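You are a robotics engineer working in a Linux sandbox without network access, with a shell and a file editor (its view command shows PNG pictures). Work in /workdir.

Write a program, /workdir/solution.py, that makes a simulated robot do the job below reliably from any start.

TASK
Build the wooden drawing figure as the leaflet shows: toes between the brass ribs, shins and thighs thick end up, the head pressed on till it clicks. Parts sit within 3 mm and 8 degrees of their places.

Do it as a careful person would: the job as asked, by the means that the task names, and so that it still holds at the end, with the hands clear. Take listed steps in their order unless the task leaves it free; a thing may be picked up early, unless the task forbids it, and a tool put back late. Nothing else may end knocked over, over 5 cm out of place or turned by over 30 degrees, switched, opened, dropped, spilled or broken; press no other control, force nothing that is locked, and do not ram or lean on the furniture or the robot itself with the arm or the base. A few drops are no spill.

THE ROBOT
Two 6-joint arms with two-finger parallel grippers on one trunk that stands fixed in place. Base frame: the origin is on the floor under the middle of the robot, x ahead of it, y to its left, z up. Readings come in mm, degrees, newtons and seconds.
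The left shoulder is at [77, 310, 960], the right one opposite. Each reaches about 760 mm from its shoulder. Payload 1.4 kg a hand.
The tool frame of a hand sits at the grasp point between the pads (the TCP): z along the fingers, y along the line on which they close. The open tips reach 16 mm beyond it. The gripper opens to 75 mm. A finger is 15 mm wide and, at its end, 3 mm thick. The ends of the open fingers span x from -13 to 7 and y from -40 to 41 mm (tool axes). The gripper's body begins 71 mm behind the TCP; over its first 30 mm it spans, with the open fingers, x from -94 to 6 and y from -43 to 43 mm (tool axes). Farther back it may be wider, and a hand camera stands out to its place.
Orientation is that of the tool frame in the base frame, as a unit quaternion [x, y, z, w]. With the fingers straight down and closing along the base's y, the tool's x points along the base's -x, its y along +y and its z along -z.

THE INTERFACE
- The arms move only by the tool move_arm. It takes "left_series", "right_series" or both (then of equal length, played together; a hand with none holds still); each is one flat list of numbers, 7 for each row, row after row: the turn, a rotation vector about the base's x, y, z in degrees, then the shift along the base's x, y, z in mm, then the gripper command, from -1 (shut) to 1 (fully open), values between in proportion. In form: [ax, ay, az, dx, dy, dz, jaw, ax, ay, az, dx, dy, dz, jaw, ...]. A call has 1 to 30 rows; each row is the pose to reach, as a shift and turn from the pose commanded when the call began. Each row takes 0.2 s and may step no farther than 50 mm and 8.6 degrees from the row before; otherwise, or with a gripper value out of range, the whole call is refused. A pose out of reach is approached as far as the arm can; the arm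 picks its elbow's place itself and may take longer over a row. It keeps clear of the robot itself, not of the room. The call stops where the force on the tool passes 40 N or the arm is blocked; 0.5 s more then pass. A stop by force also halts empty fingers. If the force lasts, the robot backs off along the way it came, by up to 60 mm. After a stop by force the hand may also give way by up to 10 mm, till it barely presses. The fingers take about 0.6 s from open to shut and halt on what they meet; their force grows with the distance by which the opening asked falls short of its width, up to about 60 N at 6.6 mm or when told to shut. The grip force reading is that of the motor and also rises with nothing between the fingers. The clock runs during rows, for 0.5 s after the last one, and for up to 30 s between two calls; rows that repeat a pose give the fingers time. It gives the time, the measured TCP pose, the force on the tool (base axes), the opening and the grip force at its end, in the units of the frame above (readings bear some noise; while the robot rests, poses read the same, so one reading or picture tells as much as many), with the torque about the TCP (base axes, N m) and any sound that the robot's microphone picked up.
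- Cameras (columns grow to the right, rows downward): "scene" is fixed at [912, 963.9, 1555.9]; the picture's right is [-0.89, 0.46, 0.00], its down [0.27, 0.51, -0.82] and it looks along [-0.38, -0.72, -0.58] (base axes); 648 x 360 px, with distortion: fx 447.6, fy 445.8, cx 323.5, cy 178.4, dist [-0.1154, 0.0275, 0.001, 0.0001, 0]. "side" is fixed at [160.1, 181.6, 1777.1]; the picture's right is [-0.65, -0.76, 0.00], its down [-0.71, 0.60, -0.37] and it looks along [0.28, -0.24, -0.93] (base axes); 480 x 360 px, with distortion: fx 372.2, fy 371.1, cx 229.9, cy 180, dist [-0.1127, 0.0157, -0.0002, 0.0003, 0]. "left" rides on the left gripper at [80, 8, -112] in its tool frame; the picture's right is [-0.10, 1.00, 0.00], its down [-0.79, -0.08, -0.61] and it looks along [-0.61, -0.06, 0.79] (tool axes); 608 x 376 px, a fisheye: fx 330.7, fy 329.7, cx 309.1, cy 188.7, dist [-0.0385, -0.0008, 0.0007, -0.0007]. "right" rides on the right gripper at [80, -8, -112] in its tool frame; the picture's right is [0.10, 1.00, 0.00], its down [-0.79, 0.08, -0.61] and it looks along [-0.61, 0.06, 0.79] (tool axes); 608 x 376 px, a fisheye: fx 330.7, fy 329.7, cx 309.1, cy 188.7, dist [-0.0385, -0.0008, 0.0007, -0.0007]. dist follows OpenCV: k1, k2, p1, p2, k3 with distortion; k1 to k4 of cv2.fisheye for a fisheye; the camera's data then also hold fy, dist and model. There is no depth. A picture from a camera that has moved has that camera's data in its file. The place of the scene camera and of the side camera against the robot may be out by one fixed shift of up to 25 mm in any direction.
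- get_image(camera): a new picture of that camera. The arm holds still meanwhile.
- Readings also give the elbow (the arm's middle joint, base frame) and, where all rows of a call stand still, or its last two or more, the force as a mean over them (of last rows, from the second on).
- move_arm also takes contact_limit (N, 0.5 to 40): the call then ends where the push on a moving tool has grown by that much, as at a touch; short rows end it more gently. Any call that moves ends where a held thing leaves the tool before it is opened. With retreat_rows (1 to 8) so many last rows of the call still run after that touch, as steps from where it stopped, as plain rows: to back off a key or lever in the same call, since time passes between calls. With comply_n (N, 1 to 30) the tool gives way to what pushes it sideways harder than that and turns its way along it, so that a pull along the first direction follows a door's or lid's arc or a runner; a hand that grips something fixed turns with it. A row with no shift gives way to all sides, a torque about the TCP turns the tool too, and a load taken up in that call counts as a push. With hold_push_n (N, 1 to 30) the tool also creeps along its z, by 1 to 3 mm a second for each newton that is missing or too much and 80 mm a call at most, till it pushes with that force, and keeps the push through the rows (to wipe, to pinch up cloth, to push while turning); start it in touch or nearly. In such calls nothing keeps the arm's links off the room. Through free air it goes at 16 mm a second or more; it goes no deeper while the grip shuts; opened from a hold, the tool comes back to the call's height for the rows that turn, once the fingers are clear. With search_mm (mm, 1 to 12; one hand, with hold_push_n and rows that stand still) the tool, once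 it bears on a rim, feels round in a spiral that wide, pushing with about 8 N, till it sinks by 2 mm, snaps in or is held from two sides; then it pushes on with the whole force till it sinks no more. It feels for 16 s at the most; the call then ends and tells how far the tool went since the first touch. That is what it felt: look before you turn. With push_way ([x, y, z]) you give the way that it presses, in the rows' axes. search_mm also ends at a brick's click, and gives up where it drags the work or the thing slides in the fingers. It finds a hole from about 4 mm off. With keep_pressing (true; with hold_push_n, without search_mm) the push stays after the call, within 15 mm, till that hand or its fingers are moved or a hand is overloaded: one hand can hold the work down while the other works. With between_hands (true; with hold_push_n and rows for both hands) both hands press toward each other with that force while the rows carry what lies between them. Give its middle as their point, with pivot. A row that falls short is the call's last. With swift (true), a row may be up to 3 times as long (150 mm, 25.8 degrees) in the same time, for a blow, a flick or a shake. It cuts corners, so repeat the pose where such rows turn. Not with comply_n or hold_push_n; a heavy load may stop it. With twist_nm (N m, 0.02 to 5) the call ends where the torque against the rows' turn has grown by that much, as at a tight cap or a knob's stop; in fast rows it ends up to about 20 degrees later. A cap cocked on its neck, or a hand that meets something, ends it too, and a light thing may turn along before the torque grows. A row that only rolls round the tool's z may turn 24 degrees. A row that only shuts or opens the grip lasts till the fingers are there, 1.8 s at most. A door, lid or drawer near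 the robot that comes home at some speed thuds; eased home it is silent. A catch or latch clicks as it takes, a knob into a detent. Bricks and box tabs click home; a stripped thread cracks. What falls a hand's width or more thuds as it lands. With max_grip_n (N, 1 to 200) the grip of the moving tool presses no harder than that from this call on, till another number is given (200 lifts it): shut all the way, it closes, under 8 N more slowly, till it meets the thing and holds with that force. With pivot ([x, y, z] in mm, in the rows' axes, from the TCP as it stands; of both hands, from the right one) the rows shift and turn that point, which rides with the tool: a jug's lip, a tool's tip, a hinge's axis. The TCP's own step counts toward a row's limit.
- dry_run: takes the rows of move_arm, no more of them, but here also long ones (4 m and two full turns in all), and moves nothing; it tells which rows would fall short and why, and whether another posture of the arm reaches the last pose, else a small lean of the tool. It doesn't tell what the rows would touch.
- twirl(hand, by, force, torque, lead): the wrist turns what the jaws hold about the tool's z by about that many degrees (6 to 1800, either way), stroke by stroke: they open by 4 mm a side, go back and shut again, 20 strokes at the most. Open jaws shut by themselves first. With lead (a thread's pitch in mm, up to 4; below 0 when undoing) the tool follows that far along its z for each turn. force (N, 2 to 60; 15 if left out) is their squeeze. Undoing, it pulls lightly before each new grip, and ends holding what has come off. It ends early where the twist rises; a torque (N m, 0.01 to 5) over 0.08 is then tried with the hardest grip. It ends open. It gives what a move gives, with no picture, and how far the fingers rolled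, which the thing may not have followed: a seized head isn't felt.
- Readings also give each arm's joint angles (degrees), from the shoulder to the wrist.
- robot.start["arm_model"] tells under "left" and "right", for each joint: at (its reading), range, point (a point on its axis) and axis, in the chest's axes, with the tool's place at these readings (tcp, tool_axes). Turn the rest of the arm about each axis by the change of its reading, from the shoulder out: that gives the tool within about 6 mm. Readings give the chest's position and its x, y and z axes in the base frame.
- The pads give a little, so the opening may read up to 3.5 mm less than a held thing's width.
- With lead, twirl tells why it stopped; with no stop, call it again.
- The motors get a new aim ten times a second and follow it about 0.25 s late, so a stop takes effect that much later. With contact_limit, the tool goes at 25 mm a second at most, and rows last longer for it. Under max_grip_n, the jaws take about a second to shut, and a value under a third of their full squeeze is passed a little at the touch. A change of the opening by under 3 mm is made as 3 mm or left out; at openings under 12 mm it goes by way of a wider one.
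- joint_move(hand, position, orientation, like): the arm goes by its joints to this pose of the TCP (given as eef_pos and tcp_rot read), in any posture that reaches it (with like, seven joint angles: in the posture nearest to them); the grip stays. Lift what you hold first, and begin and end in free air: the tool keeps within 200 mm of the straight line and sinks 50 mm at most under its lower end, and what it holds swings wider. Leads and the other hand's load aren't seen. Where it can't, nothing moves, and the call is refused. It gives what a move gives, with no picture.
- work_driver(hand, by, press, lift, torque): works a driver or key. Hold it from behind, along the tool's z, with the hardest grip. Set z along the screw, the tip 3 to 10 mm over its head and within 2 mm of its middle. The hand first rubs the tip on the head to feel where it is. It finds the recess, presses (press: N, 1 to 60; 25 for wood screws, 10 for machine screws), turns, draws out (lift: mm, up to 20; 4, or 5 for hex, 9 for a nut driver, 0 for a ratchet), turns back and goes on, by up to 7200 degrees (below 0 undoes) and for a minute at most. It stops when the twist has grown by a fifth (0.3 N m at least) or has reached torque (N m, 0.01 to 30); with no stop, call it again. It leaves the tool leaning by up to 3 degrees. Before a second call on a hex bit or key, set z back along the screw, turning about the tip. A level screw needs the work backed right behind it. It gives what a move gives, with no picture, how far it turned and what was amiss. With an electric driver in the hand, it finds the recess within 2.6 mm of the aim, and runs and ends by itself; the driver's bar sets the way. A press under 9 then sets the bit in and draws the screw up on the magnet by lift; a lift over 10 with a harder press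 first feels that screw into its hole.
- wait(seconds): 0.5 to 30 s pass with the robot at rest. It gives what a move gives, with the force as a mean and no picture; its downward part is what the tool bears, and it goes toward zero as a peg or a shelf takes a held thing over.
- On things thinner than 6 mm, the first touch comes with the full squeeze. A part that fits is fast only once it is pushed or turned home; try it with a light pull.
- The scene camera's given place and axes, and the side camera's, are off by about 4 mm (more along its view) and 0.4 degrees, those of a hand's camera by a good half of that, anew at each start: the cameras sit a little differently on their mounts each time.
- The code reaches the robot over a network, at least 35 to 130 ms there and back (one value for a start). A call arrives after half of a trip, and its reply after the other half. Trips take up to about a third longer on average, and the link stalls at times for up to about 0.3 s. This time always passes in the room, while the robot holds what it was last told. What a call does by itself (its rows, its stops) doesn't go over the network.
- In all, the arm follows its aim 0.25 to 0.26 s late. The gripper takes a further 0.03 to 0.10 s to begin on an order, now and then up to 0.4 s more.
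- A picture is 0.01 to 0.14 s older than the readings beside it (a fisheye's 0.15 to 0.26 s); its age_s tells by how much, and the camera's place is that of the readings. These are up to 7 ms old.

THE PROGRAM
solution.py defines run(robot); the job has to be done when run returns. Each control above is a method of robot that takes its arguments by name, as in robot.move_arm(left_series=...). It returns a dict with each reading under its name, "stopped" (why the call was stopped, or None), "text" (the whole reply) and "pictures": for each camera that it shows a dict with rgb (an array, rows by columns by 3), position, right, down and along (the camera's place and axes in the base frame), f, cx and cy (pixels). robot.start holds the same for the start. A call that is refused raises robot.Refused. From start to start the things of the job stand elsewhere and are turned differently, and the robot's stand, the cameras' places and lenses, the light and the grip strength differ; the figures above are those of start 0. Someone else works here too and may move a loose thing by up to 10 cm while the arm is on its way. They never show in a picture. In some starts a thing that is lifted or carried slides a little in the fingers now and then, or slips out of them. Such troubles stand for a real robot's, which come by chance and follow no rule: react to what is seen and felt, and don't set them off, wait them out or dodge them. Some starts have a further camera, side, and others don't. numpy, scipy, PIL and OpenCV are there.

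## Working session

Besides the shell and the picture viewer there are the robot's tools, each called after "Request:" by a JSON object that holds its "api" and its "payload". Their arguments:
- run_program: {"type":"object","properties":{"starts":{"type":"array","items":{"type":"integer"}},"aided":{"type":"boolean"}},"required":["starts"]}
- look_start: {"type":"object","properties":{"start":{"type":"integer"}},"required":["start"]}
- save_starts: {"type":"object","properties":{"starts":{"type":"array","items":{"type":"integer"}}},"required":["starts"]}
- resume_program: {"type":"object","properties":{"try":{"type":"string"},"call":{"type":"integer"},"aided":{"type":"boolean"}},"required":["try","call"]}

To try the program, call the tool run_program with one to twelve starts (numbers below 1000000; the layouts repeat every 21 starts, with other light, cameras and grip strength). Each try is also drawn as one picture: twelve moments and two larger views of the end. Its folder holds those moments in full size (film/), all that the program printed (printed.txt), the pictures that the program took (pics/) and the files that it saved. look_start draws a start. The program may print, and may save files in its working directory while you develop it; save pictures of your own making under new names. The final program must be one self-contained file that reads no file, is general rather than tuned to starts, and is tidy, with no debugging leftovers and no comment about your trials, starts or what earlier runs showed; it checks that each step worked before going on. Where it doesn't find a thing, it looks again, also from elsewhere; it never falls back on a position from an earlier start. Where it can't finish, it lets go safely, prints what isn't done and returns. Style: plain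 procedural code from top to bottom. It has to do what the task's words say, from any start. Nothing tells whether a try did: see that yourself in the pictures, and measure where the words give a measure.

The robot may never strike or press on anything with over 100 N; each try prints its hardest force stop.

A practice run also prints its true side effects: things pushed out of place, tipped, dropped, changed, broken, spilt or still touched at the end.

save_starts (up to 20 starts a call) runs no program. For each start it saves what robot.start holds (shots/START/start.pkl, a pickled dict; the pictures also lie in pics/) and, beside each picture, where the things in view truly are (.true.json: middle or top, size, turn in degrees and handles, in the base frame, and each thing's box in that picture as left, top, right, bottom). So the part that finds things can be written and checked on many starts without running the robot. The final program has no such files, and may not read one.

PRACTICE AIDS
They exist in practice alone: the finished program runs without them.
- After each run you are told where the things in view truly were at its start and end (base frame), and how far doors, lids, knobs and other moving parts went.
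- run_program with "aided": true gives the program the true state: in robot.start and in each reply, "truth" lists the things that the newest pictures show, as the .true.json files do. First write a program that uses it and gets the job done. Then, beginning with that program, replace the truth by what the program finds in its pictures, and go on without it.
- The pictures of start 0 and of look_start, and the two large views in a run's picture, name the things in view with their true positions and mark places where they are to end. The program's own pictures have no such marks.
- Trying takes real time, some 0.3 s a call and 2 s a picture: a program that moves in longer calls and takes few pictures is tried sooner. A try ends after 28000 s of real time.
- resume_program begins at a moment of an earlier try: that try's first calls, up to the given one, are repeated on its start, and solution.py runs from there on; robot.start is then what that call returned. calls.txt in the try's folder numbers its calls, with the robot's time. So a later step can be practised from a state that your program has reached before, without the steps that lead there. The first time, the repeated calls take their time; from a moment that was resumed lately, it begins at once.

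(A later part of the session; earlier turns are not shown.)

```bash
cd /workdir; cat src/b_arm.py src/c_survey.py
```

```text
# ---------------------------------------------------------------- the arms: kinematics and servo

CHAIN = [((0, 0, 0), "z"), ((20, 0, 0), "y"), ((0, 0, 264), "y"), ((-60, 0, 245), "y"), ((0, 0, 73.9), "x"), ((0, 0, 0), "z")]
TOOL = np.array([44, 0, 166.0])
LIMITS = np.array([(-148, -88, 2, -88, -88, -118), (148, 118, 175, 88, 88, 118)])
FRICTION = np.array([0.3, 0.75, 0.8, 0.8, 0.55, 0.45])  # degrees by which a joint trails its aim
PLAY = np.array([0.12, 0, 0, 0, 0.08, 0.04])  # degrees of backlash that the motors don't read
FLEX = np.array([0, 0.04, 0.03, 0.39, 0.75, 0])  # degrees for each N m of load


def links(arm, q):
    """The frame after each joint, then the tool's."""
    frames = [arm.base]
    for k, (offset, axis) in enumerate(CHAIN):
        frames.append(frames[-1] @ pose(offset) @ spin(axis, q[..., k]))
    return frames[1:] + [frames[-1] @ pose(TOOL)]


def tool(arm, q):
    return links(arm, q)[-1]


def joints_for(arm, T):
    """Joint angles for tool poses; NaN beyond the arm's length."""
    T = inv(arm.base) @ T
    x, y, z = np.moveaxis(carry(T, -TOOL), -1, 0)
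    heading = np.degrees(np.arctan2(y, x))
    R = spin("z", -heading) @ T
    pitch = np.arctan2(-R[..., 0, 2], -R[..., 2, 2]) + np.pi
    out, up = np.hypot(x, y) - CHAIN[1][0][0] - CHAIN[4][0][2] * np.sin(pitch), z - CHAIN[4][0][2] * np.cos(pitch)
    upper, fore, crank = CHAIN[2][0][2], norm(CHAIN[3][0]), np.arctan2(-CHAIN[3][0][0], CHAIN[3][0][2])
    cosine = (out ** 2 + up ** 2 - upper ** 2 - fore ** 2) / (2 * upper * fore)
    elbow = np.arccos(np.where(np.abs(cosine) < 1, cosine, np.nan))
    shoulder = np.arctan2(out, up) - np.arctan2(fore * np.sin(elbow), upper + fore * np.cos(elbow))
    rest = [shoulder, elbow + crank, pitch - shoulder - elbow - crank, -np.arcsin(np.clip(R[..., 1, 2], -1, 1)), np.arctan2(R[..., 1, 0], R[..., 1, 1])]
    return np.stack([heading, *np.degrees(rest)], -1)


def levers(frames, point):
    """For each joint: how a degree of it moves the point (mm) and turns the tool (degrees)."""
    axes = np.stack([F[..., :3, "xyz".index(axis)] for F, (_, axis) in zip(frames, CHAIN)], -2)
    origins = np.stack([F[..., :3, 3] for F in frames[:6]], -2)
    return np.concatenate([np.cross(axes, point[..., None, :] - origins) * np.pi / 180, axes], -1)


def loads(arm, q):
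    """The torque of the arm's own weight on each joint, in N m."""
    frames = links(arm, q)
    masses = [(1, (0, 0, 132), 1.2), (2, (-30, 0, 122), 1.0), (3, (0, 0, 40), 0.85), (5, (0, 0, 66), 0.9)]
    return sum(-0.562 * kg * levers(frames, carry(frames[k], at))[..., 2] * (np.arange(6) <= k) for k, at, kg in masses)


def bend(arm, q):
    """True joint angles less those read, at the angles read."""
    return arm.offsets + arm.flex * loads(arm, q)


def as_read(arm, q):
    return q - bend(arm, q - bend(arm, q))


def joints_now(arm):
    return arm.read + bend(arm, arm.read) + arm.slack


def hand_pose(arm):
    return tool(arm, joints_now(arm))


def freedom(arm, q):
    """Degrees left to the nearest joint limit; negative out of reach."""
    aim = q - arm.offsets
    room = np.minimum(aim - LIMITS[0], LIMITS[1] - aim).min(-1)
    return np.nan_to_num(np.minimum(room, aim[..., 2] - 30), nan=-99)


def take_readings(arm, reply):
    T = pose(reply[arm.name + "_eef_pos"], Rotation.from_quat(reply[arm.name + "_tcp_rot"]).as_rotvec(degrees=True))
    arm.read, arm.width = joints_for(arm.nominal, T), reply[arm.name + "_width"]


def camera_mount(side):
    T = np.eye(4)
    T[:3, :3] = Rotation.from_matrix([[-0.0974 * side, -0.7871, -0.6091], [0.9952, -0.077 * side, -0.0596 * side], [0, -0.612, 0.7908]]).as_matrix()
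    T[:3, 3] = 79.6, 7.6 * side, -112
    return T


def new_arm(robot, name):
    side = 1 if name == "left" else -1
    chest = pose(robot.start["chest position"], Rotation.from_matrix(np.transpose(robot.start["chest axes"])).as_rotvec(degrees=True))
    arm = SimpleNamespace(robot=robot, name=name, side=side, base=chest @ pose((*robot.start["arm_model"][name]["point"][0][:2], 0)),
                          offsets=np.zeros(6), flex=FLEX, slack=np.zeros(6), lag=np.array([-FRICTION, FRICTION]), opening=75.0, held=None,
                          mount=camera_mount(side))
    arm.nominal = SimpleNamespace(base=arm.base)
    take_readings(arm, robot.start)
    arm.aim = arm.read
    return arm


def send(arm, aims, **options):
    """Plays joint aims as rows, one each. Tells whether all were played."""
    for first in range(0, len(aims), 30):
        start, poses = tool(arm.nominal, arm.aim), tool(arm.nominal, aims[first:first + 30])
        rows = np.c_[turn_of(poses @ inv(start)), poses[:, :3, 3] - start[:3, 3], np.full(len(poses), arm.opening / 37.5 - 1)]
        reply = arm.robot.move_arm(**{arm.name + "_series": rows.ravel().tolist()}, **options)
        take_readings(arm, reply)
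        arm.sound = reply["text"]
        if reply["stopped"] or "short by" in reply["text"]:
            arm.aim = arm.read
            return False
        arm.aim = aims[first:first + 30][-1]
    return True


def in_steps(arm, path, pace):
    """The joint path, divided so that no step moves the tool farther than pace or turns it over 8 degrees."""
    steps = [path[0]]
    for a, b in zip(path, path[1:]):
        poses = tool(arm, np.linspace(a, b, 9))
        size = np.maximum(norm(np.diff(poses[:, :3, 3], axis=0)) / pace, norm(turn_of(poses[1:] @ inv(poses[:-1]))) / 6.5).max()
        steps += list(np.linspace(a, b, int(8 * size) + 2)[1:])
    return np.array(steps)


def follow(arm, path, pace=32, **options):
    """Moves through true joint angles, leading each joint by its friction. Tells whether the arm got there."""
    path = in_steps(arm, [joints_now(arm), *path], pace)
    slack, lead, way = arm.slack, arm.aim - arm.read, np.zeros(6)
    aims, before = [], arm.read
    for change, wanted in zip(np.diff(path, axis=0), as_read(arm, path[1:])):
        moving = np.abs(change) > 0.015
        way = np.where(moving, np.sign(change), way)
        slack, lead = np.where(moving, -way * PLAY, slack), np.where(moving, np.where(way > 0, arm.lag[1], arm.lag[0]), lead)
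        aims += [wanted - slack + lead] if aims else [before + 0.7 * lead, wanted - slack + lead]
    done = send(arm, np.array(aims + aims[-1:] * 2), **options)
    arm.slack = slack
    if done:
        trail = way * np.clip((arm.aim - arm.read) * way, 0.3 * FRICTION, 2 * FRICTION)
        arm.lag = arm.lag + 0.5 * (trail - arm.lag) * [way < 0, way > 0]
    return done


# ---------------------------------------------------------------- the hand's shape, pictures and self-calibration

def finger(side):
    stations = [box(xs, (0, side * thick), [z]) for z, xs, thick in [(16.5, (-3.5, 6), 2.6), (0, (-16, 6), 6), (-25, (-36, 6), 13.5), (-60, (-92, 8), 25)]]
    return shape([np.vstack(stations[:3]), np.vstack(stations[2:])], step=3)


FINGERS = {side: finger(side) for side in (-1, 1)}
PALM = shape([box((-100, 9), (-48, 48), (-90, -58)), lathe((-190, 32), (-90, 32), at=(-44, 0, 0), sides=8)], step=6)
CAMERA = shape([box((70, 98), (-22, 22), (-134, -100)), box((-15, 70), (-15, 15), (-132, -113))], step=6)
FINGER_RIM = np.array([(-34.9, 0, -28.7), (-22.7, 0, -8.7), (-11.4, 0, 7.3), (-3.7, 0, 14.8), (4.7, 0.3, 16),
                       (5.7, 2.6, 17), (5.7, 5.3, 3.3), (5.7, 7.2, -8.7), (5.7, 13.5, -24.7)])


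def hand_solids(T, opening):
    return [(FINGERS[side], T @ pose((0, side * opening / 2, 0))) for side in (-1, 1)] + [(PALM, T)]


def photograph(arm):
    take_readings(arm, arm.robot.wait(seconds=0.5))
    picture = arm.robot.get_image(camera=arm.name)["pictures"][arm.name]
    T = tool(arm.nominal, arm.read)
    T[:3, :3] = Rotation.from_matrix(np.transpose([picture[k] for k in ("right", "down", "along")])).as_matrix() @ camera_mount(arm.side)[:3, :3].T
    shades = tones(picture["rgb"])
    view = SimpleNamespace(arm=arm, read=joints_for(arm.nominal, T), slack=arm.slack, width=arm.width, rgb=picture["rgb"], tones=shades, edges=edge_field(shades),
                           fields={}, known=[], f=np.array([picture["f"], picture["fy"]]), centre=np.array([picture["cx"], picture["cy"]]), dist=picture["dist"])
    place_view(view)
    view.free = open_pixels(view)
    return view


def place_view(view, jitter=0):
    view.joints = view.read + bend(view.arm, view.read) + view.slack + jitter
    view.hand = tool(view.arm, view.joints)
    view.T = view.hand @ view.arm.mount


def open_pixels(view):
    """The mask of the pixels that the camera's own hand leaves free."""
    height, width = view.rgb.shape[:2]
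    pixels = np.stack(np.meshgrid(np.arange(1.5, width, 4), np.arange(1.5, height, 4)), -1)
    far = carry(view.arm.mount, 400 * bearings(view, pixels).reshape(-1, 3))
    hidden = (norm(pixels - view.centre) > 325).ravel()
    for form, T in hand_solids(np.eye(4), view.width):
        hidden |= hidden_by(form, carry(inv(T), far), carry(inv(T), view.arm.mount[:3, 3]), 3)
    return cv2.resize(np.uint8(~hidden).reshape(pixels.shape[:2]), (width, height), interpolation=cv2.INTER_NEAREST)


def find_mount(arm, views):
    """Shifts the camera on the hand till the fingers' outline lies where its pictures show it."""
    lens = SimpleNamespace(T=arm.mount, f=views[0].f, centre=views[0].centre, dist=views[0].dist)
    rim = np.vstack([np.linspace(a, b, 7)[1:-1] for a, b in zip(FINGER_RIM, FINGER_RIM[1:])]) + (0, views[0].width / 2, 0)
    rim, along = [np.vstack([v, v * (1, -1, 1)]) for v in (rim, np.repeat(unit(np.diff(FINGER_RIM, axis=0)), 5, 0))]
    normals = unit((project(lens, rim + along) - project(lens, rim))[:, ::-1] * (1, -1))
    shifts = lattice(*[np.arange(-12, 12.1, 0.75)] * 3)
    field = blurred(np.mean([view.edges for view in views], 0), 1.5)
    shift = shifts[edge_match(field, project(lens, rim + shifts[:, None]), normals).sum(1).argmax()]
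    for spread in (2, 1.5, 1, 1):
        offsets, weights = np.median([nearest_edges(view, project(lens, rim + shift), normals, spread) for view in views], 0)
        rates = pixel_rates(lens, rim + shift, normals)
        shift = shift + np.linalg.solve(rates.T * weights @ rates, rates.T * weights @ offsets)
    arm.mount = pose(-shift) @ arm.mount


def matches(a, b):
    likeness = a.marks @ b.marks.T
    i, j = np.arange(len(likeness)), likeness.argmax(1)
    second, best = np.sqrt(2.00001 - 2 * np.partition(likeness, -2, axis=1)[:, -2:]).T
    across = unit(np.cross(b.T[:3, 3] - a.T[:3, 3], a.rays @ a.T[:3, :3].T))
    good = (likeness.argmax(0)[j] == i) & (best < 0.8 * second) & (np.abs((across * (b.rays[j] @ b.T[:3, :3].T)).sum(1)) < 0.2)
    i, j = i[good], j[good]
    agreed = cv2.findEssentialMat(a.rays[i, :2] / a.rays[i, 2:], b.rays[j, :2] / b.rays[j, 2:], np.eye(3), cv2.RANSAC, 0.99, 0.004)[1] if len(i) > 15 else None
    return np.c_[i, j][agreed.ravel() > 0] if agreed is not None and agreed.sum() >= 15 else np.zeros((0, 2), int)


def landmarks(views):
    """Features seen in three views or more. For each sighting: the view, the landmark and the ray."""
    for view in views:
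        spots, marks = cv2.SIFT_create(contrastThreshold=0.015).detectAndCompute(cv2.cvtColor(view.rgb, cv2.COLOR_RGB2GRAY), view.free)
        view.marks, view.rays = np.sqrt(marks / marks.sum(1, keepdims=True)), bearings(view, np.array([spot.pt for spot in spots]) - 0.25)
    first = np.cumsum([0] + [len(view.rays) for view in views])
    pairs = np.vstack([matches(a, b) + first[[m, n]] for m, a in enumerate(views) for n, b in enumerate(views[:m]) if a.T[:3, 2] @ b.T[:3, 2] > 0.5])
    track = sparse.csgraph.connected_components(sparse.coo_matrix((np.ones(len(pairs)), pairs.T), shape=(first[-1],) * 2), directed=False)[1]
    seen_in = np.repeat(np.arange(len(views)), np.diff(first))
    count = np.bincount(track)
    good = ((count >= 3) & (count == np.bincount(np.unique(np.c_[track, seen_in], axis=0)[:, 0])))[track]
    return seen_in[good], np.unique(track[good], return_inverse=True)[1], np.vstack([view.rays for view in views])[good]


def blocks(values, columns):
    return sparse.bsr_matrix((values, columns, np.arange(len(values) + 1))).tocsr()


def summed(values, groups):
    total = np.zeros((groups.max() + 1,) + values.shape[1:])
    np.add.at(total, groups, values)
    return total


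def calibrate(arms, views):
    """Bundle adjustment of the joints' offsets and flex, the cameras' aim and the shoulders' places. Gives the error left, in pixels."""
    for arm in arms:
        find_mount(arm, [view for view in views if view.arm is arm])
    for view in views:
        view.free = open_pixels(view)
    seen_in, mark, rays = landmarks(views)
    fixings = [(arm.base, arm.mount) for arm in arms]
    spread = np.r_[np.tile(np.r_[1, 1, 3, 3, 3, 3, 0.3 * FLEX + 1e-4, 0.25, 0.25, 0.25, 8, 8, 8], 2), np.full(6 * len(views), 0.05)]
    x, places = np.zeros(len(spread)), None
    for turn in range(20):
        for arm, (base, mount), own in zip(arms, fixings, x[:36].reshape(2, 18)):
            arm.offsets, arm.flex, arm.mount, arm.base = own[:6], FLEX + own[6:12], pose(turn=own[12:15]) @ mount, pose(own[15:]) @ base
        rates = np.zeros((len(views), 6, len(x)))
        for k, view in enumerate(views):
            place_view(view, x[36 + 6 * k:42 + 6 * k])
            twists, axes = levers(links(view.arm, view.joints), view.T[:3, 3]), view.hand[:3, :3].T
            swings = np.c_[np.cross(axes, view.T[:3, 3] - view.hand[:3, 3]) * np.pi / 180, axes]
            own = 18 * (view.arm is arms[1])
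            rates[k, :, own:own + 18] = np.vstack([twists, twists * loads(view.arm, view.read)[:, None], swings, np.eye(3, 6)]).T
            rates[k, :, 36 + 6 * k:42 + 6 * k] = twists.T
        rates = rates.reshape(-1, len(x))
        cameras = np.array([view.T for view in views])[seen_in]
        eyes, seen = cameras[:, :3, 3], (cameras[:, :3, :3] @ rays[..., None])[..., 0]
        if places is None:
            across = 1.0001 * np.eye(3) - seen[:, :, None] * seen[:, None]
            places = np.linalg.solve(summed(across, mark), summed(across @ (eyes + 1000 * seen)[..., None], mark))[..., 0]
        way, far = unit(places[mark] - eyes), norm(places[mark] - eyes)
        errors = norm(way - seen) * views[0].f[0]
        weights = 800 / np.hypot(1, errors / max(0.7, 25 * 0.65 ** turn))
        by_place = (np.eye(3) - way[:, :, None] * way[:, None]) * (weights / far)[:, None, None]
        by_camera = np.concatenate([-by_place, np.cross(np.eye(3), seen[:, None]) * np.radians(weights)[:, None, None]], 2)
        A, B, misfit = blocks(by_place, mark), blocks(by_camera, seen_in), ((way - seen) * weights[:, None]).ravel()
        slack = blocks(np.linalg.inv(summed(by_place @ by_place + np.eye(3) * 10 / far[:, None, None] ** 2, mark)), np.arange(len(places)))
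        B.resize(A.shape[0], len(rates))
        shared = B.T @ A @ slack
        normal = rates.T @ (B.T @ B - shared @ (A.T @ B)).toarray() @ rates + np.diag(spread ** -2)
        change = -np.linalg.solve(normal, rates.T @ (B.T @ misfit - shared @ (A.T @ misfit)) + x / spread ** 2)
        x = x + change
        places = places - (slack @ (A.T @ (misfit + B @ (rates @ change)))).reshape(-1, 3)
    return np.median(errors)


HOME = np.array([50, 0, 100, 70, 0, 0.0])
SURVEY = np.array([(34, 6, 104, 54, 34, 61), (-5, 9, 98, 52, 13, 12), (-21, 13, 101, 37, 42, 52), (-33, 9, 109, 14, 8, 9),
                   (-32, -34, 130, 63, -2, -23), (-26, -16, 121, 64, 1, -24), (-25, 11, 102, 66, -24, 101), (-35, 44, 40, 74, 11, 49),
                   (-24, 48, 37, 79, -1, 7), (-17, 43, 39, 82, 10, 50), (19, 44, 40, 83, -2, 66), (26, 36, 53, 76, 6, 101),
                   (63, 9, 97, 79, 34, 83), (60, 8, 96, 78, 16, 62)])


def for_side(arm, q):
    """A posture of the left arm, mirrored for the right one."""
    return q * np.array([arm.side, 1, 1, 1, arm.side, arm.side])


def survey(arms):
    """Pictures of the whole table from well above it, with both hands."""
    views = []
    for arm in arms:
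        follow(arm, [for_side(arm, HOME)])
    for arm in arms:
        for q in SURVEY:
            follow(arm, [for_side(arm, q)])
            views.append(photograph(arm))
        follow(arm, [for_side(arm, HOME)])
    return views
```

```bash
cd /workdir; cat src/d_parts.py src/e_fit.py
```

```text
# ---------------------------------------------------------------- the kit's shapes; origins at the bottom of the bore, z along it

def bores(*heights, radius=2.8, xs=(0,)):
    return [(x, z, radius) for z in heights for x in xs]


def limb(*rings):
    """A round piece whose rings (z, x of the middle, radii) need not share an axis."""
    return np.vstack([lathe((z, *radii), at=(x, 0, 0), sides=12) for z, x, *radii in rings])


FORMS = {
    "foot": shape([lathe((0, 9), (11.8, 8.5), (15.5, 7.1)),
                   np.vstack([box((-8, 8), [-4], (0, 12.8)), box((-8.8, 8.8), [-27], (0, 8.8)), box((-4.9, 4.9), [-36.3], (0, 5.3))])], bores(0, 15.5)),
    "shin": shape([lathe((0, 5.8), (15, 7.5), (30.6, 8.7), (41, 8.0))], bores(0, 41)),
    "ball": shape([bead(9, 12.8)], bores(0, 12.8), step=1.5),
    "thigh": shape([lathe((0, 7.8), (20, 11.1), (39, 13.2), (54, 11.7))], bores(0, 54)),
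    "pelvis": shape([lathe((0, 28.5, 13), (6.7, 31.3, 14.8), (17.7, 29.2, 13.2), (27.6, 21.3, 9.1), sides=24), pin(0, 2.4, 27, 102)], bores(0, xs=(-18, 18))),
    "waist": shape([bead(13, 16)], bores(0, 16, radius=3.8)),
    "chest": shape([lathe((0, 17.2, 10.6), (16.8, 25.8, 14.8), (29, 28, 16.2), (40.7, 26.8, 15.4), (48.2, 15.3, 8.6), sides=24), lathe((48, 6.1), (58, 6.1)),
                    box((-45.2, 45.2), (-6.4, 6.4), (25.1, 29.7)), pin(-41, 2.4, 29, 46.8), pin(41, 2.4, 29, 46.8)], bores(0, 58, radius=3.6)),
    "arm": shape([bead(10.8, 14.7), limb((10.5, 14.8, 4.9), (4.6, 14.9, 8.4), (-8.5, 17.6, 8.1), (-45, 25.2, 5.8)), bead(6, 10, at=(25.4, 0, -55)),
                  limb((-54, 25.4, 5.5), (-60, 25.5, 6.6), (-82.3, 26.5, 3.8)), limb((-82, 26.5, 3), (-95, 26.6, 3.2, 7), (-103, 26.3, 1.2, 3.1))], bores(14.7, radius=3.6)),
    "head": shape([lathe((0, 7.2), (5, 10.4), (12, 12.5), (20, 13.4), (27, 12.2), (32, 10.2), (36, 4))], bores(0, radius=3.8)),
    "stand": shape([lathe((0, 64.8), (14.7, 64.8), (17.5, 62.3), sides=48)] + [lathe((17, 1.6), (172, 1.6), (175, 0.4), at=(x, 0, 0), sides=6) for x in (-18, 18)]
                   + [box((x - 1, x + 1), (-29, -16), (17, 20)) for x in (-28.8, -6.6, 6.6, 28.8)], step=3),
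    "holder": shape([box((-7.7, 7.7), (-7.7, 7.7), (0, 109)), box((-24, 24), (-7.2, 7.2), (108.4, 117))], step=3),
    "mat": shape([box((-125, 125), (-110, 110), (0, 9))], step=6),
    "peg": shape([lathe((0, 1.6), (10, 1.6), sides=6)]),
    "leaflet": shape([box((-92, 92), (-210, 210), (0, 3)), np.vstack([box((-92, -89), (-210, 210), [0]), box((47, 50), (-210, 210), [262])])]
                     + [np.vstack([box((-89, 81), (y - 1.5, y + 1.5), [2]), box([14], (y - 1.5, y + 1.5), [197])]) for y in (-125, 125)], step=8),
}
ON_RACK = [spin("z", yaw) @ pose((20, 0, 117)) @ spin("y", 4) for yaw in (0, 180)]
FORMS["rack"] = shape(FORMS["holder"].pieces + [carry(T, piece) for T in ON_RACK for piece in FORMS["arm"].pieces], step=3)
FORMS["ribs"] = shape(FORMS["stand"].pieces[3:])
ROUND = ("shin", "ball", "thigh", "waist", "head")
UPRIGHT, OVER = (0, 0, 0), (180, 0, 0)
RESTS = {"foot": [UPRIGHT, (0, 90, 0), (0, -90, 0), (30, 0, 0), (-30, 0, 0)], "shin": [UPRIGHT, (86, 0, 0), OVER], "ball": [UPRIGHT, (90, 0, 0)],
         "thigh": [UPRIGHT, (83, 0, 0), OVER], "pelvis": [UPRIGHT, (97, 0, 0)], "waist": [UPRIGHT, (45, 0, 0), (90, 0, 0)], "chest": [UPRIGHT, (88, 0, 0)],
         "arm": [(90, 0, 0), (-90, 0, 0)], "head": [UPRIGHT, (86, 0, 0)], "rack": [UPRIGHT]}
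# The leaflet's steps: the part, what it goes on, its seat there, and the height of the rod or pin above that seat.
STEPS = ([(kind, "stand", pose((x, 0, z)), 175 - z) for kind, z in (("foot", 17.5), ("shin", 33), ("ball", 74), ("thigh", 86.8), ("ball", 140.8)) for x in (-18, 18)]
         + [("pelvis", "stand", pose((0, 0, 153.6)), 21.4), ("waist", "pelvis", pose((0, 0, 27.6)), 74.4), ("chest", "pelvis", pose((0, 0, 43.6)), 58.4)]
         + [("arm", "chest", spin("z", yaw) @ pose((41, 0, 29.7)), 17.1) for yaw in (0, 180)] + [("head", "chest", pose((0, 0, 58)), 10)])
KIT = [step[0] for step in STEPS]


def thing(kind, T):
    return SimpleNamespace(kind=kind, form=FORMS[kind], T=T)


def middle(item):
    return carry(item.T, item.form.middle)


# ---------------------------------------------------------------- finding poses in pictures

def in_the_way(view, others):
    return [(form, T, 1.5) for form, T in hand_solids(view.hand, view.width)] + [(other.form, other.T, 0.3) for other in others]


def fit(items, views, others=(), doubt=((5, 5, 5, 20, 20, 20),), drift=(0.3,), spreads=(2.5, 2, 1.5, 1, 1, 0.8)):
    """Moves the items till their edges lie on those of the pictures. doubt: for each item, how far it may be off (mm along and degrees about
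    the base's axes); drift: the same for each view's place."""
    prior = np.r_[np.broadcast_to(doubt, (len(items), 6)).ravel(), np.repeat(np.broadcast_to(drift, len(views)), 3)] ** -2.0
    x, views = np.zeros(len(prior)), [SimpleNamespace(**vars(view)) for view in views]
    for spread in spreads:
        normal, pull = np.diag(prior), -prior * x
        for k, item in enumerate(items):
            for v, view in enumerate(views):
                points, pixels, normals, lengths = outline(item.form, item.T, view, in_the_way(view, [o for o in (*items, *others) if o is not item]))
                if len(points) > 4:
                    offsets, weights = nearest_edges(view, pixels, normals, spread)
                    rates = pixel_rates(view, points, normals)
                    weights = weights * lengths / (1.5 + 1.0 * (rates ** 2).sum(1))
                    rates = np.c_[rates, np.radians(np.cross(points - middle(item), rates)), -rates]
                    own = np.r_[6 * k + np.arange(6), 6 * len(items) + 3 * v + np.arange(3)]
                    normal[np.ix_(own, own)] += rates.T * weights @ rates
                    pull[own] += rates.T * weights @ offsets
        change = 1.2 * np.linalg.solve(normal, pull)
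        x += change
        for item, step in zip(items, change[:6 * len(items)].reshape(-1, 6)):
            item.T = turned_about(middle(item), step[3:], step[:3]) @ item.T
        for view, step in zip(views, change[6 * len(items):].reshape(-1, 3)):
            view.T, view.hand = pose(step) @ view.T, pose(step) @ view.hand
    return views


def agreement(item, views, others=()):
    """For each view: the mean match of the item's outline with its edges, and the outline's length in pixels."""
    result = np.zeros((len(views), 2))
    for row, view in zip(result, views):
        _, pixels, normals, lengths = outline(item.form, item.T, view, in_the_way(view, others))
        if len(pixels):
            row[:] = np.average(np.max([edge_match(view.edges, pixels + k * normals, normals) for k in (-1, 0, 1)], 0), weights=lengths), lengths.sum()
    return result


LOOKS = (spin("z", 137.508 * np.arange(200)) @ spin("y", np.degrees(np.arccos(np.linspace(-0.995, 0.995, 200)))))[:, :3, 2]


@cache
def silhouettes(kind):
    """For each direction of view: evenly spread samples of the outline, as points, directions and the length that each stands for."""
    form, rows = FORMS[kind], []
    count = int(np.clip(form.radius, 20, 64))
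    for look in LOOKS:
        chosen = edges_seen(form, form.middle + 400 * look)
        way = np.cumsum(norm(np.cross(form.along[chosen], look)))
        chosen = chosen[np.searchsorted(way, (np.arange(count) + 0.5) / count * way[-1])]
        rows.append(np.c_[form.points[chosen], unit(form.along[chosen]) * way[-1] / count])
    return np.float32(rows)


def clues(view, blur):
    """For each pixel: its edge, blurred, whether it counts, and its brightness."""
    if blur not in view.fields:
        counts = view.free.copy()
        for item in view.known:
            _, pixels, normals, lengths = outline(item.form, item.T, view)
            half = normals[:, ::-1] * (1, -1) * lengths[:, None] / 2
            cv2.polylines(counts, np.int32(np.stack([pixels - half, pixels + half], 1) + 0.5), False, 0, 2)
        edges = blurred(view.edges * counts[..., None], blur) * (1 + 0.64 * blur ** 2) ** 0.5
        view.fields[blur] = np.dstack([edges, counts, view.tones[..., 0]])
    return view.fields[blur]


def evidence(kind, poses, views, blur):
    """For each pose: the length of outline, in pixels, that the views confirm, less a price for each pixel that they should. Dark bores add to it."""
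    total, form, undo = 0, FORMS[kind], inv(poses)
    for view in views:
        eyes, local = carry(undo, view.T[:3, 3]), np.float32(inv(view.T) @ poses)
        rows = silhouettes(kind)[((eyes - form.middle) @ LOOKS.T).argmax(1)]
        points = rows[..., :3] @ np.swapaxes(local[:, :3, :3], 1, 2) + local[:, None, :3, 3]
        pixels = through_lens(view, points)
        dx, dy = np.moveaxis(through_lens(view, points + rows[..., 3:] @ np.swapaxes(local[:, :3, :3], 1, 2)) - pixels, -1, 0)
        a, b, counts, _ = np.moveaxis(sample(clues(view, blur), pixels), -1, 0)
        length = np.hypot(dx, dy) + 1e-6
        total = total + ((a * (dy * dy - dx * dx) - 2 * b * dx * dy) / length - 0.2 * counts * length).sum(1)
        for x, z, radius in form.holes:
            facing = np.maximum(unit(eyes - (x, 0, z))[:, 2] * (1 if z else -1) - 0.2, 0)
            around = sample(clues(view, blur), through_lens(view, carry(local, lathe((z, 0), (z, radius + 2.2), at=(x, 0, 0), sides=5)[4:])))
            darker = np.clip((around[:, 1:, 3].mean(1) - around[:, 1:, 3].std(1) - around[:, 0, 3]) / 0.15, -1, 1)
            total += 4 * radius * view.f[0] / norm(eyes) * facing * darker * around[..., 2].min(1)
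    return total


def without(views, items):
    """Copies of the views in which the outlines of these things don't count."""
    return [SimpleNamespace(**vars(view) | {"known": items, "fields": {}}) for view in views]


def search(kind, poses, views, shift, turn, keep=4):
    """A random search with shrinking steps (mm, degrees) for the best pose. The poses to begin with come in groups; the best of a few groups are tried."""
    def moved(steps):
        return turned_about(carry(poses, FORMS[kind].middle), steps[..., 3:], steps[..., :3]) @ poses

    dice, poses = np.random.default_rng(0), poses.reshape(len(poses), -1, 4, 4)
    scores = evidence(kind, poses.reshape(-1, 4, 4), views, 2).reshape(len(poses), -1)
    poses = poses[np.arange(len(poses)), scores.argmax(1)][np.argsort(-scores.max(1))[:keep]]
    for size, blur in ((1, 2), (0.8, 2), (0.6, 1.3), (0.5, 1.3), (0.4, 1.3), (0.3, 0.8), (0.2, 0.8), (0.15, 0.8)):
        steps = size * dice.normal(size=(48, len(poses), 6)) * np.r_[np.broadcast_to(shift, 3), np.broadcast_to(turn, 3)]
        scores = evidence(kind, moved(steps).reshape(-1, 4, 4), views, blur).reshape(48, -1)
        poses = moved(np.take_along_axis(steps, np.argsort(-scores, 0)[:5, :, None], 0).mean(0))
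    return poses[evidence(kind, poses, views, 0.8).argmax()]
```

```bash
cd /workdir; cat src/f_find.py src/g_plan.py
```

```text
# ---------------------------------------------------------------- finding everything on the table

def table_grid(step):
    return np.dstack(np.meshgrid(np.arange(170, 1000, step), np.arange(-850, 851, step), indexing="ij")).astype(float)


def mosaic(views, step, height, picture):
    """A map of the table: the mean over the views of picture(view, the cells' pixels), near views counting more."""
    grid, total, weights = table_grid(step), 0, 0.1
    points = np.dstack([grid, np.broadcast_to(height, grid.shape[:2])])
    for view in views:
        pixels = project(view, points)
        weight = (cv2.erode(sample(view.free, pixels), np.ones((3, 3))) * (300 / norm(points - view.T[:3, 3])) ** 2)[..., None]
        total, weights = total + weight * np.atleast_3d(picture(view, pixels)), weights + weight
    return np.float32(total / weights)


def flat_edges(views, step, height):
    return mosaic(views, step, height, lambda view, pixels: edge_field(sample(view.tones, pixels)))


def peaks(heights, apart, count):
    """Row and column of a map's highest peaks."""
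    found = np.argwhere(heights == ndimage.maximum_filter(heights, apart))
    return found[np.argsort(-heights[tuple(found.T)])[:count]]


def footprints(kind, edges, height, yaws):
    """Poses on the table in which a big thing's lowest edges best fit the table's map of edges (4 mm a cell)."""
    form, scores = FORMS[kind], []
    low = (form.points[:, 2] == 0) & (np.abs(form.points[:, :2] / form.corners[:, :2].max(0)) > 0.7).any(1)
    reach = int(form.radius / 4) + 3
    for T in spin("z", yaws):
        kernel, along = np.zeros((2 * reach + 1,) * 2, complex), carry(T, form.along[low]) @ (1, 1j, 0)
        np.add.at(kernel, tuple(np.round(carry(T, form.points[low])[:, :2].T / 4).astype(int) + reach), np.conj(along) ** 2 / np.abs(along))
        scores.append(blurred(cv2.filter2D(edges[..., 0], -1, kernel.real) + cv2.filter2D(edges[..., 1], -1, kernel.imag), 1))
    best = tuple(peaks(np.max(scores, 0), 7, 100).T)
    return pose(np.c_[table_grid(4)[best], np.full(len(best[0]), height)]) @ spin("z", yaws[np.argmax(scores, 0)[best]])


def find_pair(kind, poses, views):
    """The two things of a kind, from poses near which they may stand."""
    found = []
    for _ in range(2):
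        item = thing(kind, search(kind, poses, views, 5, (0.4, 0.4, 1.5), keep=2))
        fit([item], views, doubt=(10, 10, 10, 1.5, 1.5, 5), drift=3, spreads=(5, 3, 2, 1.5, 1))
        poses = poses[norm(poses[:, :2, 3] - item.T[:2, 3]) > 1.3 * item.form.radius]
        found.append(item)
    return found


def level(arms, views):
    """Finds the mats and moves each shoulder so that its camera sees them level and in the same places. Gives the mats."""
    height = max(np.arange(660, 830, 5), key=lambda z: (flat_edges(views, 10, z) ** 2).sum())
    mats = find_pair("mat", footprints("mat", flat_edges(views, 4, height), height - 8, np.arange(0, 180, 3))[:15], views)
    flat = [thing("mat", pose((*mat.T[:2, 3], mats[0].T[2, 3])) @ spin("z", heading_of(mat.T))) for mat in mats]
    for arm in arms:
        own, seen = [view for view in views if view.arm is arm], [thing("mat", mat.T) for mat in mats]
        fit(seen, own, doubt=(10, 10, 10, 1, 1, 1), spreads=(6, 4, 3, 2, 1.5, 1, 1))
        here, there = [np.vstack([carry(mat.T, mat.form.corners) for mat in pair]) for pair in (seen, flat)]
        turn = Rotation.align_vectors(there - there.mean(0), here - here.mean(0))[0].as_rotvec(degrees=True)
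        change = turned_about(here.mean(0), turn, there.mean(0) - here.mean(0))
        arm.base = change @ arm.base
        for view in own:
            view.T, view.hand = change @ view.T, change @ view.hand
    return flat


def find_leaflets(world, views):
    poses = footprints("leaflet", flat_edges(views, 4, world.table), world.table, np.arange(-45, 46, 3))
    poses = poses[poses[:, 0, 3] > min(mat.T[0, 3] for mat in world.mats) + 100]
    return find_pair("leaflet", np.vstack([poses, poses @ spin("z", 180)]), views)


def find_stand(world, views):
    poses = footprints("stand", flat_edges(views, 4, world.table + 12), world.table, np.zeros(1))[:6]
    poses = (poses[:, None] @ spin("z", np.arange(0, 180, 6))).reshape(-1, 4, 4)
    stand = thing("stand", search("stand", poses, views, 3, (0.3, 0.3, 4)))
    fit([stand], views, doubt=(5, 5, 5, 0.5, 0.5, 5), drift=0.7)
    either = stand.T @ spin("z", [0, 180])
    stand.T = either[evidence("ribs", either, views, 0.8).argmax()]
    return stand


def surface(world, places):
    """The height of the table or the mat under each place."""
    on_mat = [distance_to(mat.form, carry(inv(mat.T), np.insert(places[..., :2], 2, world.table + 4, -1))) < 0 for mat in world.mats]
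    return world.table + 9 * np.any(on_mat, 0)


def standing_out(world, views):
    """A map, 2 mm a cell, of where something small differs from its surroundings."""
    def contrast(view, pixels):
        return sample(np.clip(norm(view.tones - tones(cv2.medianBlur(view.rgb, 51))) / 0.25 - 0.2, 0, 1), pixels)

    grid = table_grid(2)
    marks = mosaic(views, 2, surface(world, grid) + 6, contrast)[..., 0]
    for item in world.leaflets + [world.stand]:
        marks[distance_to(item.form, (grid - item.T[:2, 3]) @ item.T[:2, :3] * (1, 1, 0) + UP) < 3] = 0
    return cv2.morphologyEx(marks, cv2.MORPH_OPEN, cv2.getStructuringElement(cv2.MORPH_ELLIPSE, (7, 7)))


def blobs(world, marks, size):
    spots = table_grid(2)[tuple(peaks(blurred(marks, size / 2) - 0.6 * blurred(marks, 1.5 * size) - (marks < 0.2), 7, 300).T)]
    spots = spots[spots[:, 0] < max(leaflet.T[0, 3] for leaflet in world.leaflets)][:50]
    return np.c_[spots, surface(world, spots)]


def best_views(views, point, count):
    """The views that show a point largest."""
    ranked = sorted(views, key=lambda view: norm(view.T[:3, 3] - point))
    return [view for view in ranked if sample(view.free, project(view, point + 10 * np.eye(3))).all()][:count]


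@cache
def lying(kind):
    """Poses of a part with its lowest point at the height 0 and its middle above the origin."""
    form = FORMS[kind]
    turns = np.vstack([spin("z", np.arange(0, 360, 18) if any(tilt) or kind not in ROUND else [0]) @ pose(turn=tilt) for tilt in RESTS[kind]])
    return pose(np.c_[-carry(turns, form.middle)[:, :2], -carry(turns, form.corners)[..., 2].min(1)]) @ turns


def overlap(a, b):
    """How deep two things seem to be in each other."""
    return -min(distance_to(p.form, carry(inv(p.T) @ q.T, np.vstack([q.form.cloud, q.form.middle]))).min() for p, q in ((a, b), (b, a)))


def lowest(item):
    return carry(item.T, item.form.corners)[:, 2].min()


def resting(world, kind, place, step):
    """Poses in which a part may rest near a place, grouped by how it is turned."""
    levels = np.unique(surface(world, place[:2] + lattice((-12, 12), (-12, 12))))
    places = lattice(place[0] + step * np.arange(-1, 2), place[1] + step * np.arange(-1, 2), levels)
    return pose(places) @ lying(kind)[:, None]


def find_parts(world, views, kinds, known):
    """Tries each kind of part at each blob, and keeps the best fits that don't overlap."""
    marks, views = standing_out(world, views), without(views, world.mats + known)
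    candidates, found = [], []
    for kind in sorted(set(kinds)):
        size = 5 if kind in ROUND + ("rack",) else 10
        spots = [(resting(world, kind, spot, 1 + 0.4 * size), near, 3 + sum(view.f[0] / norm(view.T[:3, 3] - spot) for view in near))
                 for spot in blobs(world, marks, size) if len(near := best_views(views, spot, 8)) > 3]
        rough = [evidence(kind, poses.reshape(-1, 4, 4), near[:5], 2).max() for poses, near, _ in spots]
        for k in np.argsort(rough)[::-1][:6 + 5 * kinds.count(kind)]:
            poses, near, scale = spots[k]
            item = thing(kind, search(kind, poses, near, 2, 2 if kind == "rack" else 9, keep=6))
            if -5 < lowest(item) - world.table < 14:
                candidates.append((evidence(kind, item.T[None], near, 0.8)[0] / scale, item))
    for score, item in sorted(candidates, key=lambda entry: -entry[0]):
        item.score = score
        if score > 0 and all(overlap(item, other) < 2.5 for other in found + known):
            found.append(item)
    return found


# ---------------------------------------------------------------- keeping clear of things

FOREARM = shape([box((-95, -25), (-38, 38), (-35, 275)), box((-40, 38), (-42, 42), (-40, 40))], step=10)
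WRIST = shape([box((-75, 35), (-38, 38), (-32, 106))], step=10)
TRUNK = SimpleNamespace(form=shape([box((-60, 125), (-400, 400), (600, 915))], step=25), T=np.eye(4))
MAT_EDGE = shape([box((-127, 127), (-112, 112), (-20, 9))], step=6)


def body(arm, q, opening):
    """The arm's solids at these joint angles, the fingers first."""
    frames = links(arm, q)
    return hand_solids(frames[6], opening) + [(CAMERA, frames[6]), (WRIST, frames[3]), (FOREARM, frames[2])]


def as_things(solids):
    return [SimpleNamespace(form=form, T=T) for form, T in solids]


def arm_things(arm):
    return as_things(body(arm, joints_now(arm), arm.opening) + ([(arm.held.form, hand_pose(arm) @ arm.held.grip)] if arm.held else []))


def standing(world, but=None):
    return [item for item in world.leaflets + world.fixed + [world.stand] + world.built + world.loose if item is not but]


def gaps(solids, obstacles, far=20.0):
    """For each posture in a stack: the least distance between the solids and the obstacles, up to far."""
    least = np.full(len(solids[0][1]), far)
    middles, radii = np.array([middle(other) for other in obstacles]), np.array([other.form.radius for other in obstacles])
    for form, T in solids:
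        near = distance_to(form, carry(inv(T), middles)) - radii < least[:, None]
        for k in np.flatnonzero(near.any(0)):
            rows = np.flatnonzero(near[:, k])
            relative = inv(obstacles[k].T) @ T[rows]
            for a, b, M in ((form, obstacles[k].form, relative), (obstacles[k].form, form, inv(relative))):
                points = carry(M, a.cloud)
                close = np.nonzero(np.maximum(b.bounds[0] - points, points - b.bounds[1]).max(-1) < least[rows, None])
                np.minimum.at(least, rows[close[0]], distance_to(b, points[close]))
    return least


def ground_gaps(world, solids):
    lows = [(form.corners @ T[:, 2, :3].T + T[:, 2, 3]).min(0) - world.table for form, T in solids]
    return np.minimum(np.min(lows, 0), gaps(solids, as_things([(MAT_EDGE, mat.T) for mat in world.mats])))


def room(world, arm, q, opening, obstacles):
    """The arm's clearance in each posture. Its fingertips may go nearer to the table than the rest."""
    solids = body(arm, q, opening)
    return np.min([gaps(solids, obstacles + [TRUNK]), ground_gaps(world, solids[:2]) + 2.5, ground_gaps(world, solids[2:]) - 1.5], 0)


def travel_room(world, arm, q):
    other = arm_things(world.arms[arm is world.arms[0]])
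    least = np.minimum(room(world, arm, q, arm.opening, standing(world)), gaps(body(arm, q, arm.opening), other, 45.0) - 25)
    if arm.held:
        load = [(arm.held.form, tool(arm, q) @ arm.held.grip)]
        least = np.min([least, gaps(load, standing(world) + other + [TRUNK]), ground_gaps(world, load)], 0)
    return least


def route(world, arm, goal):
    """The shortest way through a few joint postures that keeps clear of everything, or None."""
    ends, dice = np.array([joints_now(arm), goal]), np.random.default_rng(0)
    hands, end_room = tool(arm, ends), travel_room(world, arm, ends)
    backed = [raised(hands, up) @ pose((0, 0, -back)) for up, back in ((30, 0), (70, 0), (130, 0), (0, 40), (30, 70), (80, 60), (0, 110))]
    spread = np.vstack([joints_for(arm, np.vstack(backed)), for_side(arm, SURVEY), [for_side(arm, HOME)],
                        np.repeat(ends, 25, 0) + dice.normal((0, -15, 0, 0, 0, 0), (15, 12, 15, 20, 15, 25), (50, 6))])
    spread = spread[freedom(arm, spread) > 2]
    nodes = np.vstack([ends, spread[travel_room(world, arm, spread) > 8]])
    costs, checked = norm((nodes[:, None] - nodes) * (8, 7, 6, 4, 3, 2)) + 30, set()
    for _ in range(150):
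        lengths, before = sparse.csgraph.dijkstra(costs, indices=1, return_predecessors=True)
        if not np.isfinite(lengths[0]):
            break
        way = [0]
        while way[-1] != 1:
            way.append(before[way[-1]])
        leg = next((leg for leg in zip(way, way[1:]) if leg not in checked), None)
        if leg is None:
            return nodes[way[1:]]
        steps = in_steps(arm, nodes[list(leg)], 8)
        from_ends = norm(tool(arm, steps)[:, None, :3, 3] - hands[:, :3, 3])
        checked.add(leg)
        if (travel_room(world, arm, steps) < np.minimum((end_room - 2 + 0.1 * from_ends).min(1), 15)).any():
            costs[leg], costs[leg[::-1]] = np.inf, np.inf
    return None


# ---------------------------------------------------------------- choosing grips

def grips_at(place, headings, width, cost=0.0):
    """Hand poses in a part's frame that close on a place: from all round the line of closing, deep in the jaws or at their tips."""
    return [SimpleNamespace(T=pose(place) @ spin("z", heading) @ spin("y", 180 - pitch) @ pose((-x, 0, -z)), width=width, cost=cost + shallow)
            for heading in headings for pitch in np.arange(-180, 180, 6) for x, z, shallow in ((-1.5, 5, 0), (0, 10, 0.3), (1.2, 12.5, 1))]


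GRIPS = {"foot": grips_at((0, -4, 7.5), (90, 270), 18) + grips_at((0, -13.6, 5), (0, 180), 45, 3),
         "shin": grips_at((0, 0, 30.6), [0], 17.4), "ball": grips_at((0, 0, 6.4), [0], 18), "thigh": grips_at((0, 0, 39), [0], 26.4),
         "pelvis": grips_at((0, 0, 12), [0], 29.4) + grips_at((0, 0, 55), (0, 90), 4.8, 0.5), "waist": grips_at((0, 0, 8), [0], 26),
         "chest": grips_at((0, 0, 31), [0], 32.4) + grips_at((0, 0, 54), (45, 90, 135), 12.2, 3),
         "arm": grips_at((15.5, 0, 0), (0, 180), 16.8) + grips_at((0, 0, 7.3), (-50, -25, 0, 25, 50, 130, 155, 180, 205, 230), 21.6, 1),
         "head": grips_at((0, 0, 20), [0], 26.8)}
ALL_ROUND = spin("z", np.arange(0, 360, 15))
SAME = {"foot": spin("z", [0]), "arm": spin("z", [0]), "pelvis": spin("z", [0, 180]), "chest": spin("z", [0, 180]), "shin": ALL_ROUND, "thigh": ALL_ROUND, "head": ALL_ROUND,
        **{kind: np.vstack([ALL_ROUND, turned_about(FORMS[kind].middle, OVER) @ ALL_ROUND]) for kind in ("ball", "waist")}}
ROD = shape([box((-2, 2), (-2, 2), (0, 160))], step=4)
HOVER, RISE, SLACK = 14, 40, 12


def column(arm, T, top, bottom=0):
    """Joint angles for a straight way down from top to bottom mm above a hand pose, and these heights."""
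    heights = np.linspace(top, bottom, int(abs(top - bottom) / 4) + 2)
    return joints_for(arm, raised(T, heights)), heights


@cache
def grip_costs(kind):
    """For each grip: its cost, infinite where the hand would hit the part, and how far a rod can pass through before it meets the hand."""
    grips, rods = GRIPS[kind], np.arange(0, 161, 4)
    costs, lengths = np.zeros(len(grips)), np.zeros(len(grips))
    for k, grip in enumerate(grips):
        solids = [(form, T[None]) for form, T in hand_solids(grip.T, grip.width + SLACK) + [(CAMERA, grip.T)]]
        costs[k] = grip.cost if gaps(solids, [thing(kind, np.eye(4))], 3.0)[0] >= 3 else np.inf
        lengths[k] = rods[np.r_[np.min([distance_to(form, carry(inv(T[0]), rods[:-1, None] * UP)) for form, T in solids], 0) < 4, True].argmax()]
    return costs, lengths


def free_spots(world, item):
    """Roomy places on the table, well inside what is known to be table, where a part could be set down."""
    known = np.vstack([carry(mat.T, mat.form.corners)[:, :2] for mat in world.mats] + [place[None, :2] for place in world.vacated])
    fence, grid = ConvexHull(known).equations, table_grid(15).reshape(-1, 2)
    grid = grid[(grid @ fence[:, :2].T + fence[:, 2]).max(1) < -5]
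    levels = surface(world, grid[:, None] + lattice((-1, 0, 1), (-1, 0, 1)) * (12 + min(item.form.radius, 35)))
    grid = np.c_[grid, levels[:, 4]][np.ptp(levels, axis=1) == 0]
    space = np.min([distance_to(other.form, carry(inv(other.T), grid + 8 * UP)) for other in standing(world, item)], 0)
    grid, scores, spots = grid[space > 40], (np.minimum(space, 110) - 0.1 * np.abs(grid[:, 1]) - 0.1 * grid[:, 0])[space > 40], []
    while len(spots) < 8 and len(grid):
        spots.append(grid[scores.argmax()])
        grid, scores = grid[norm(grid - spots[-1]) > 80], scores[norm(grid - spots[-1]) > 80]
    return spots


def rest_poses(world, item):
    turns = spin("z", [0] if item.kind in ROUND else np.arange(0, 360 / len(SAME[item.kind]), 20))
    return [pose(spot) @ turn @ pose(-item.form.middle * (1, 1, 0)) for spot in free_spots(world, item) for turn in turns if item.kind != "arm"]


def try_hold(world, arm, item, grip, hand, top, threading):
    """Checks the hand's way down to a hold. Gives its cost and how far above the hold the hand has to stop."""
    q, heights = column(arm, hand, top)
    usable = np.minimum.accumulate(freedom(arm, q)) > 3
    if not usable[0]:
        return np.inf, top
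    obstacles = standing(world, item) + [thing(item.kind, hand @ inv(grip.T))]
    space = np.minimum.accumulate(room(world, arm, q[usable], grip.width + SLACK, obstacles))
    reached = np.count_nonzero(space > 2.4)
    if reached < len(q) and (not threading or heights[max(reached - 1, 0)] > top - HOVER - 30):
        return np.inf, top
    costs = 6 / np.minimum(space[:reached], 6) - 1 + 0.03 * heights[:reached]
    allowed = np.flatnonzero((heights[:reached] == 0) | threading & (heights[:reached] <= top - HOVER - 30))
    best = allowed[costs[allowed].argmin()]
    return costs[best], heights[best]


def plan_move(world, item, seat, lift, detours):
    """The cheapest way to get a part to its seat, with so many stops on the table. Gives the first carry: arm, grip, both hand poses, and the
    height above the second at which to let go; or None."""
    grips, (grip_cost, passes), same = GRIPS[item.kind], grip_costs(item.kind), SAME[item.kind]
    places = np.array([item.T, seat] + (rest_poses(world, item) if detours else []))
    tops = np.r_[RISE, lift + HOVER, np.full(len(places) - 2, RISE)]
    hands = places[:, None, None] @ same[None, None] @ np.array([grip.T for grip in grips])[None, :, None]
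    guess = np.zeros(hands.shape[:3])
    guess[1] = 0.03 * np.maximum(lift - passes, 0)[:, None]
    costs = np.full((2,) + guess.shape, np.inf)
    sane = np.isfinite(grip_cost)[None, :, None] & (hands[..., 2, 2] < 0.3)
    sane[[0, *range(2, len(places))]] &= (np.min([(carry(T, form.corners)[..., 2]).min(-1) for form, T in [(PALM, hands[[0, *range(2, len(places))]]), (CAMERA, hands[[0, *range(2, len(places))]])]], 0) > world.table + 4)
    for a, arm in enumerate(world.arms):
        top = np.broadcast_to(tops[:, None, None], sane.shape)[sane]
        free = np.minimum(freedom(arm, joints_for(arm, raised(hands[sane], top))), freedom(arm, joints_for(arm, raised(hands[sane], top - RISE))))
        costs[a][sane] = np.where(free > 3, 8 / np.maximum(free, 3), np.inf)
    costs, tried = costs + guess, {}
    for _ in range(600):
        holds = costs.min(-1) + grip_cost / 2
        onward, legs = np.where(np.arange(len(places)) == 1, 0, np.inf), []
        for _ in range(detours + 1):
            ahead = holds + onward[:, None]
            total = (holds + ahead.min(1)[:, None]).transpose(1, 0, 2).reshape(len(places), -1)
            legs.insert(0, (total.argmin(1), ahead.argmin(1)))
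            onward = total.min(1)
            first, onward[:2] = onward[0], np.inf
        if not np.isfinite(first):
            return None
        here, chain = 0, []
        for choice, target in legs:
            a, g = divmod(choice[here], len(grips))
            chain += [(a, place, g, costs[a, place, g].argmin()) for place in (here, target[a, g])]
            here = target[a, g]
        key = next((key for key in chain if key not in tried), None)
        if key is None:
            return SimpleNamespace(arm=world.arms[chain[0][0]], grip=grips[chain[0][2]], start=hands[chain[0][1:]], end=hands[chain[1][1:]],
                                   stop=tried[chain[1]], cost=first, tries=len(tried))
        extra, tried[key] = try_hold(world, world.arms[key[0]], item, grips[key[2]], hands[key[1:]], tops[key[1]], key[1] == 1)
        costs[key] += max(0.7 * extra - guess[key[1:]], 0)
    return None
```

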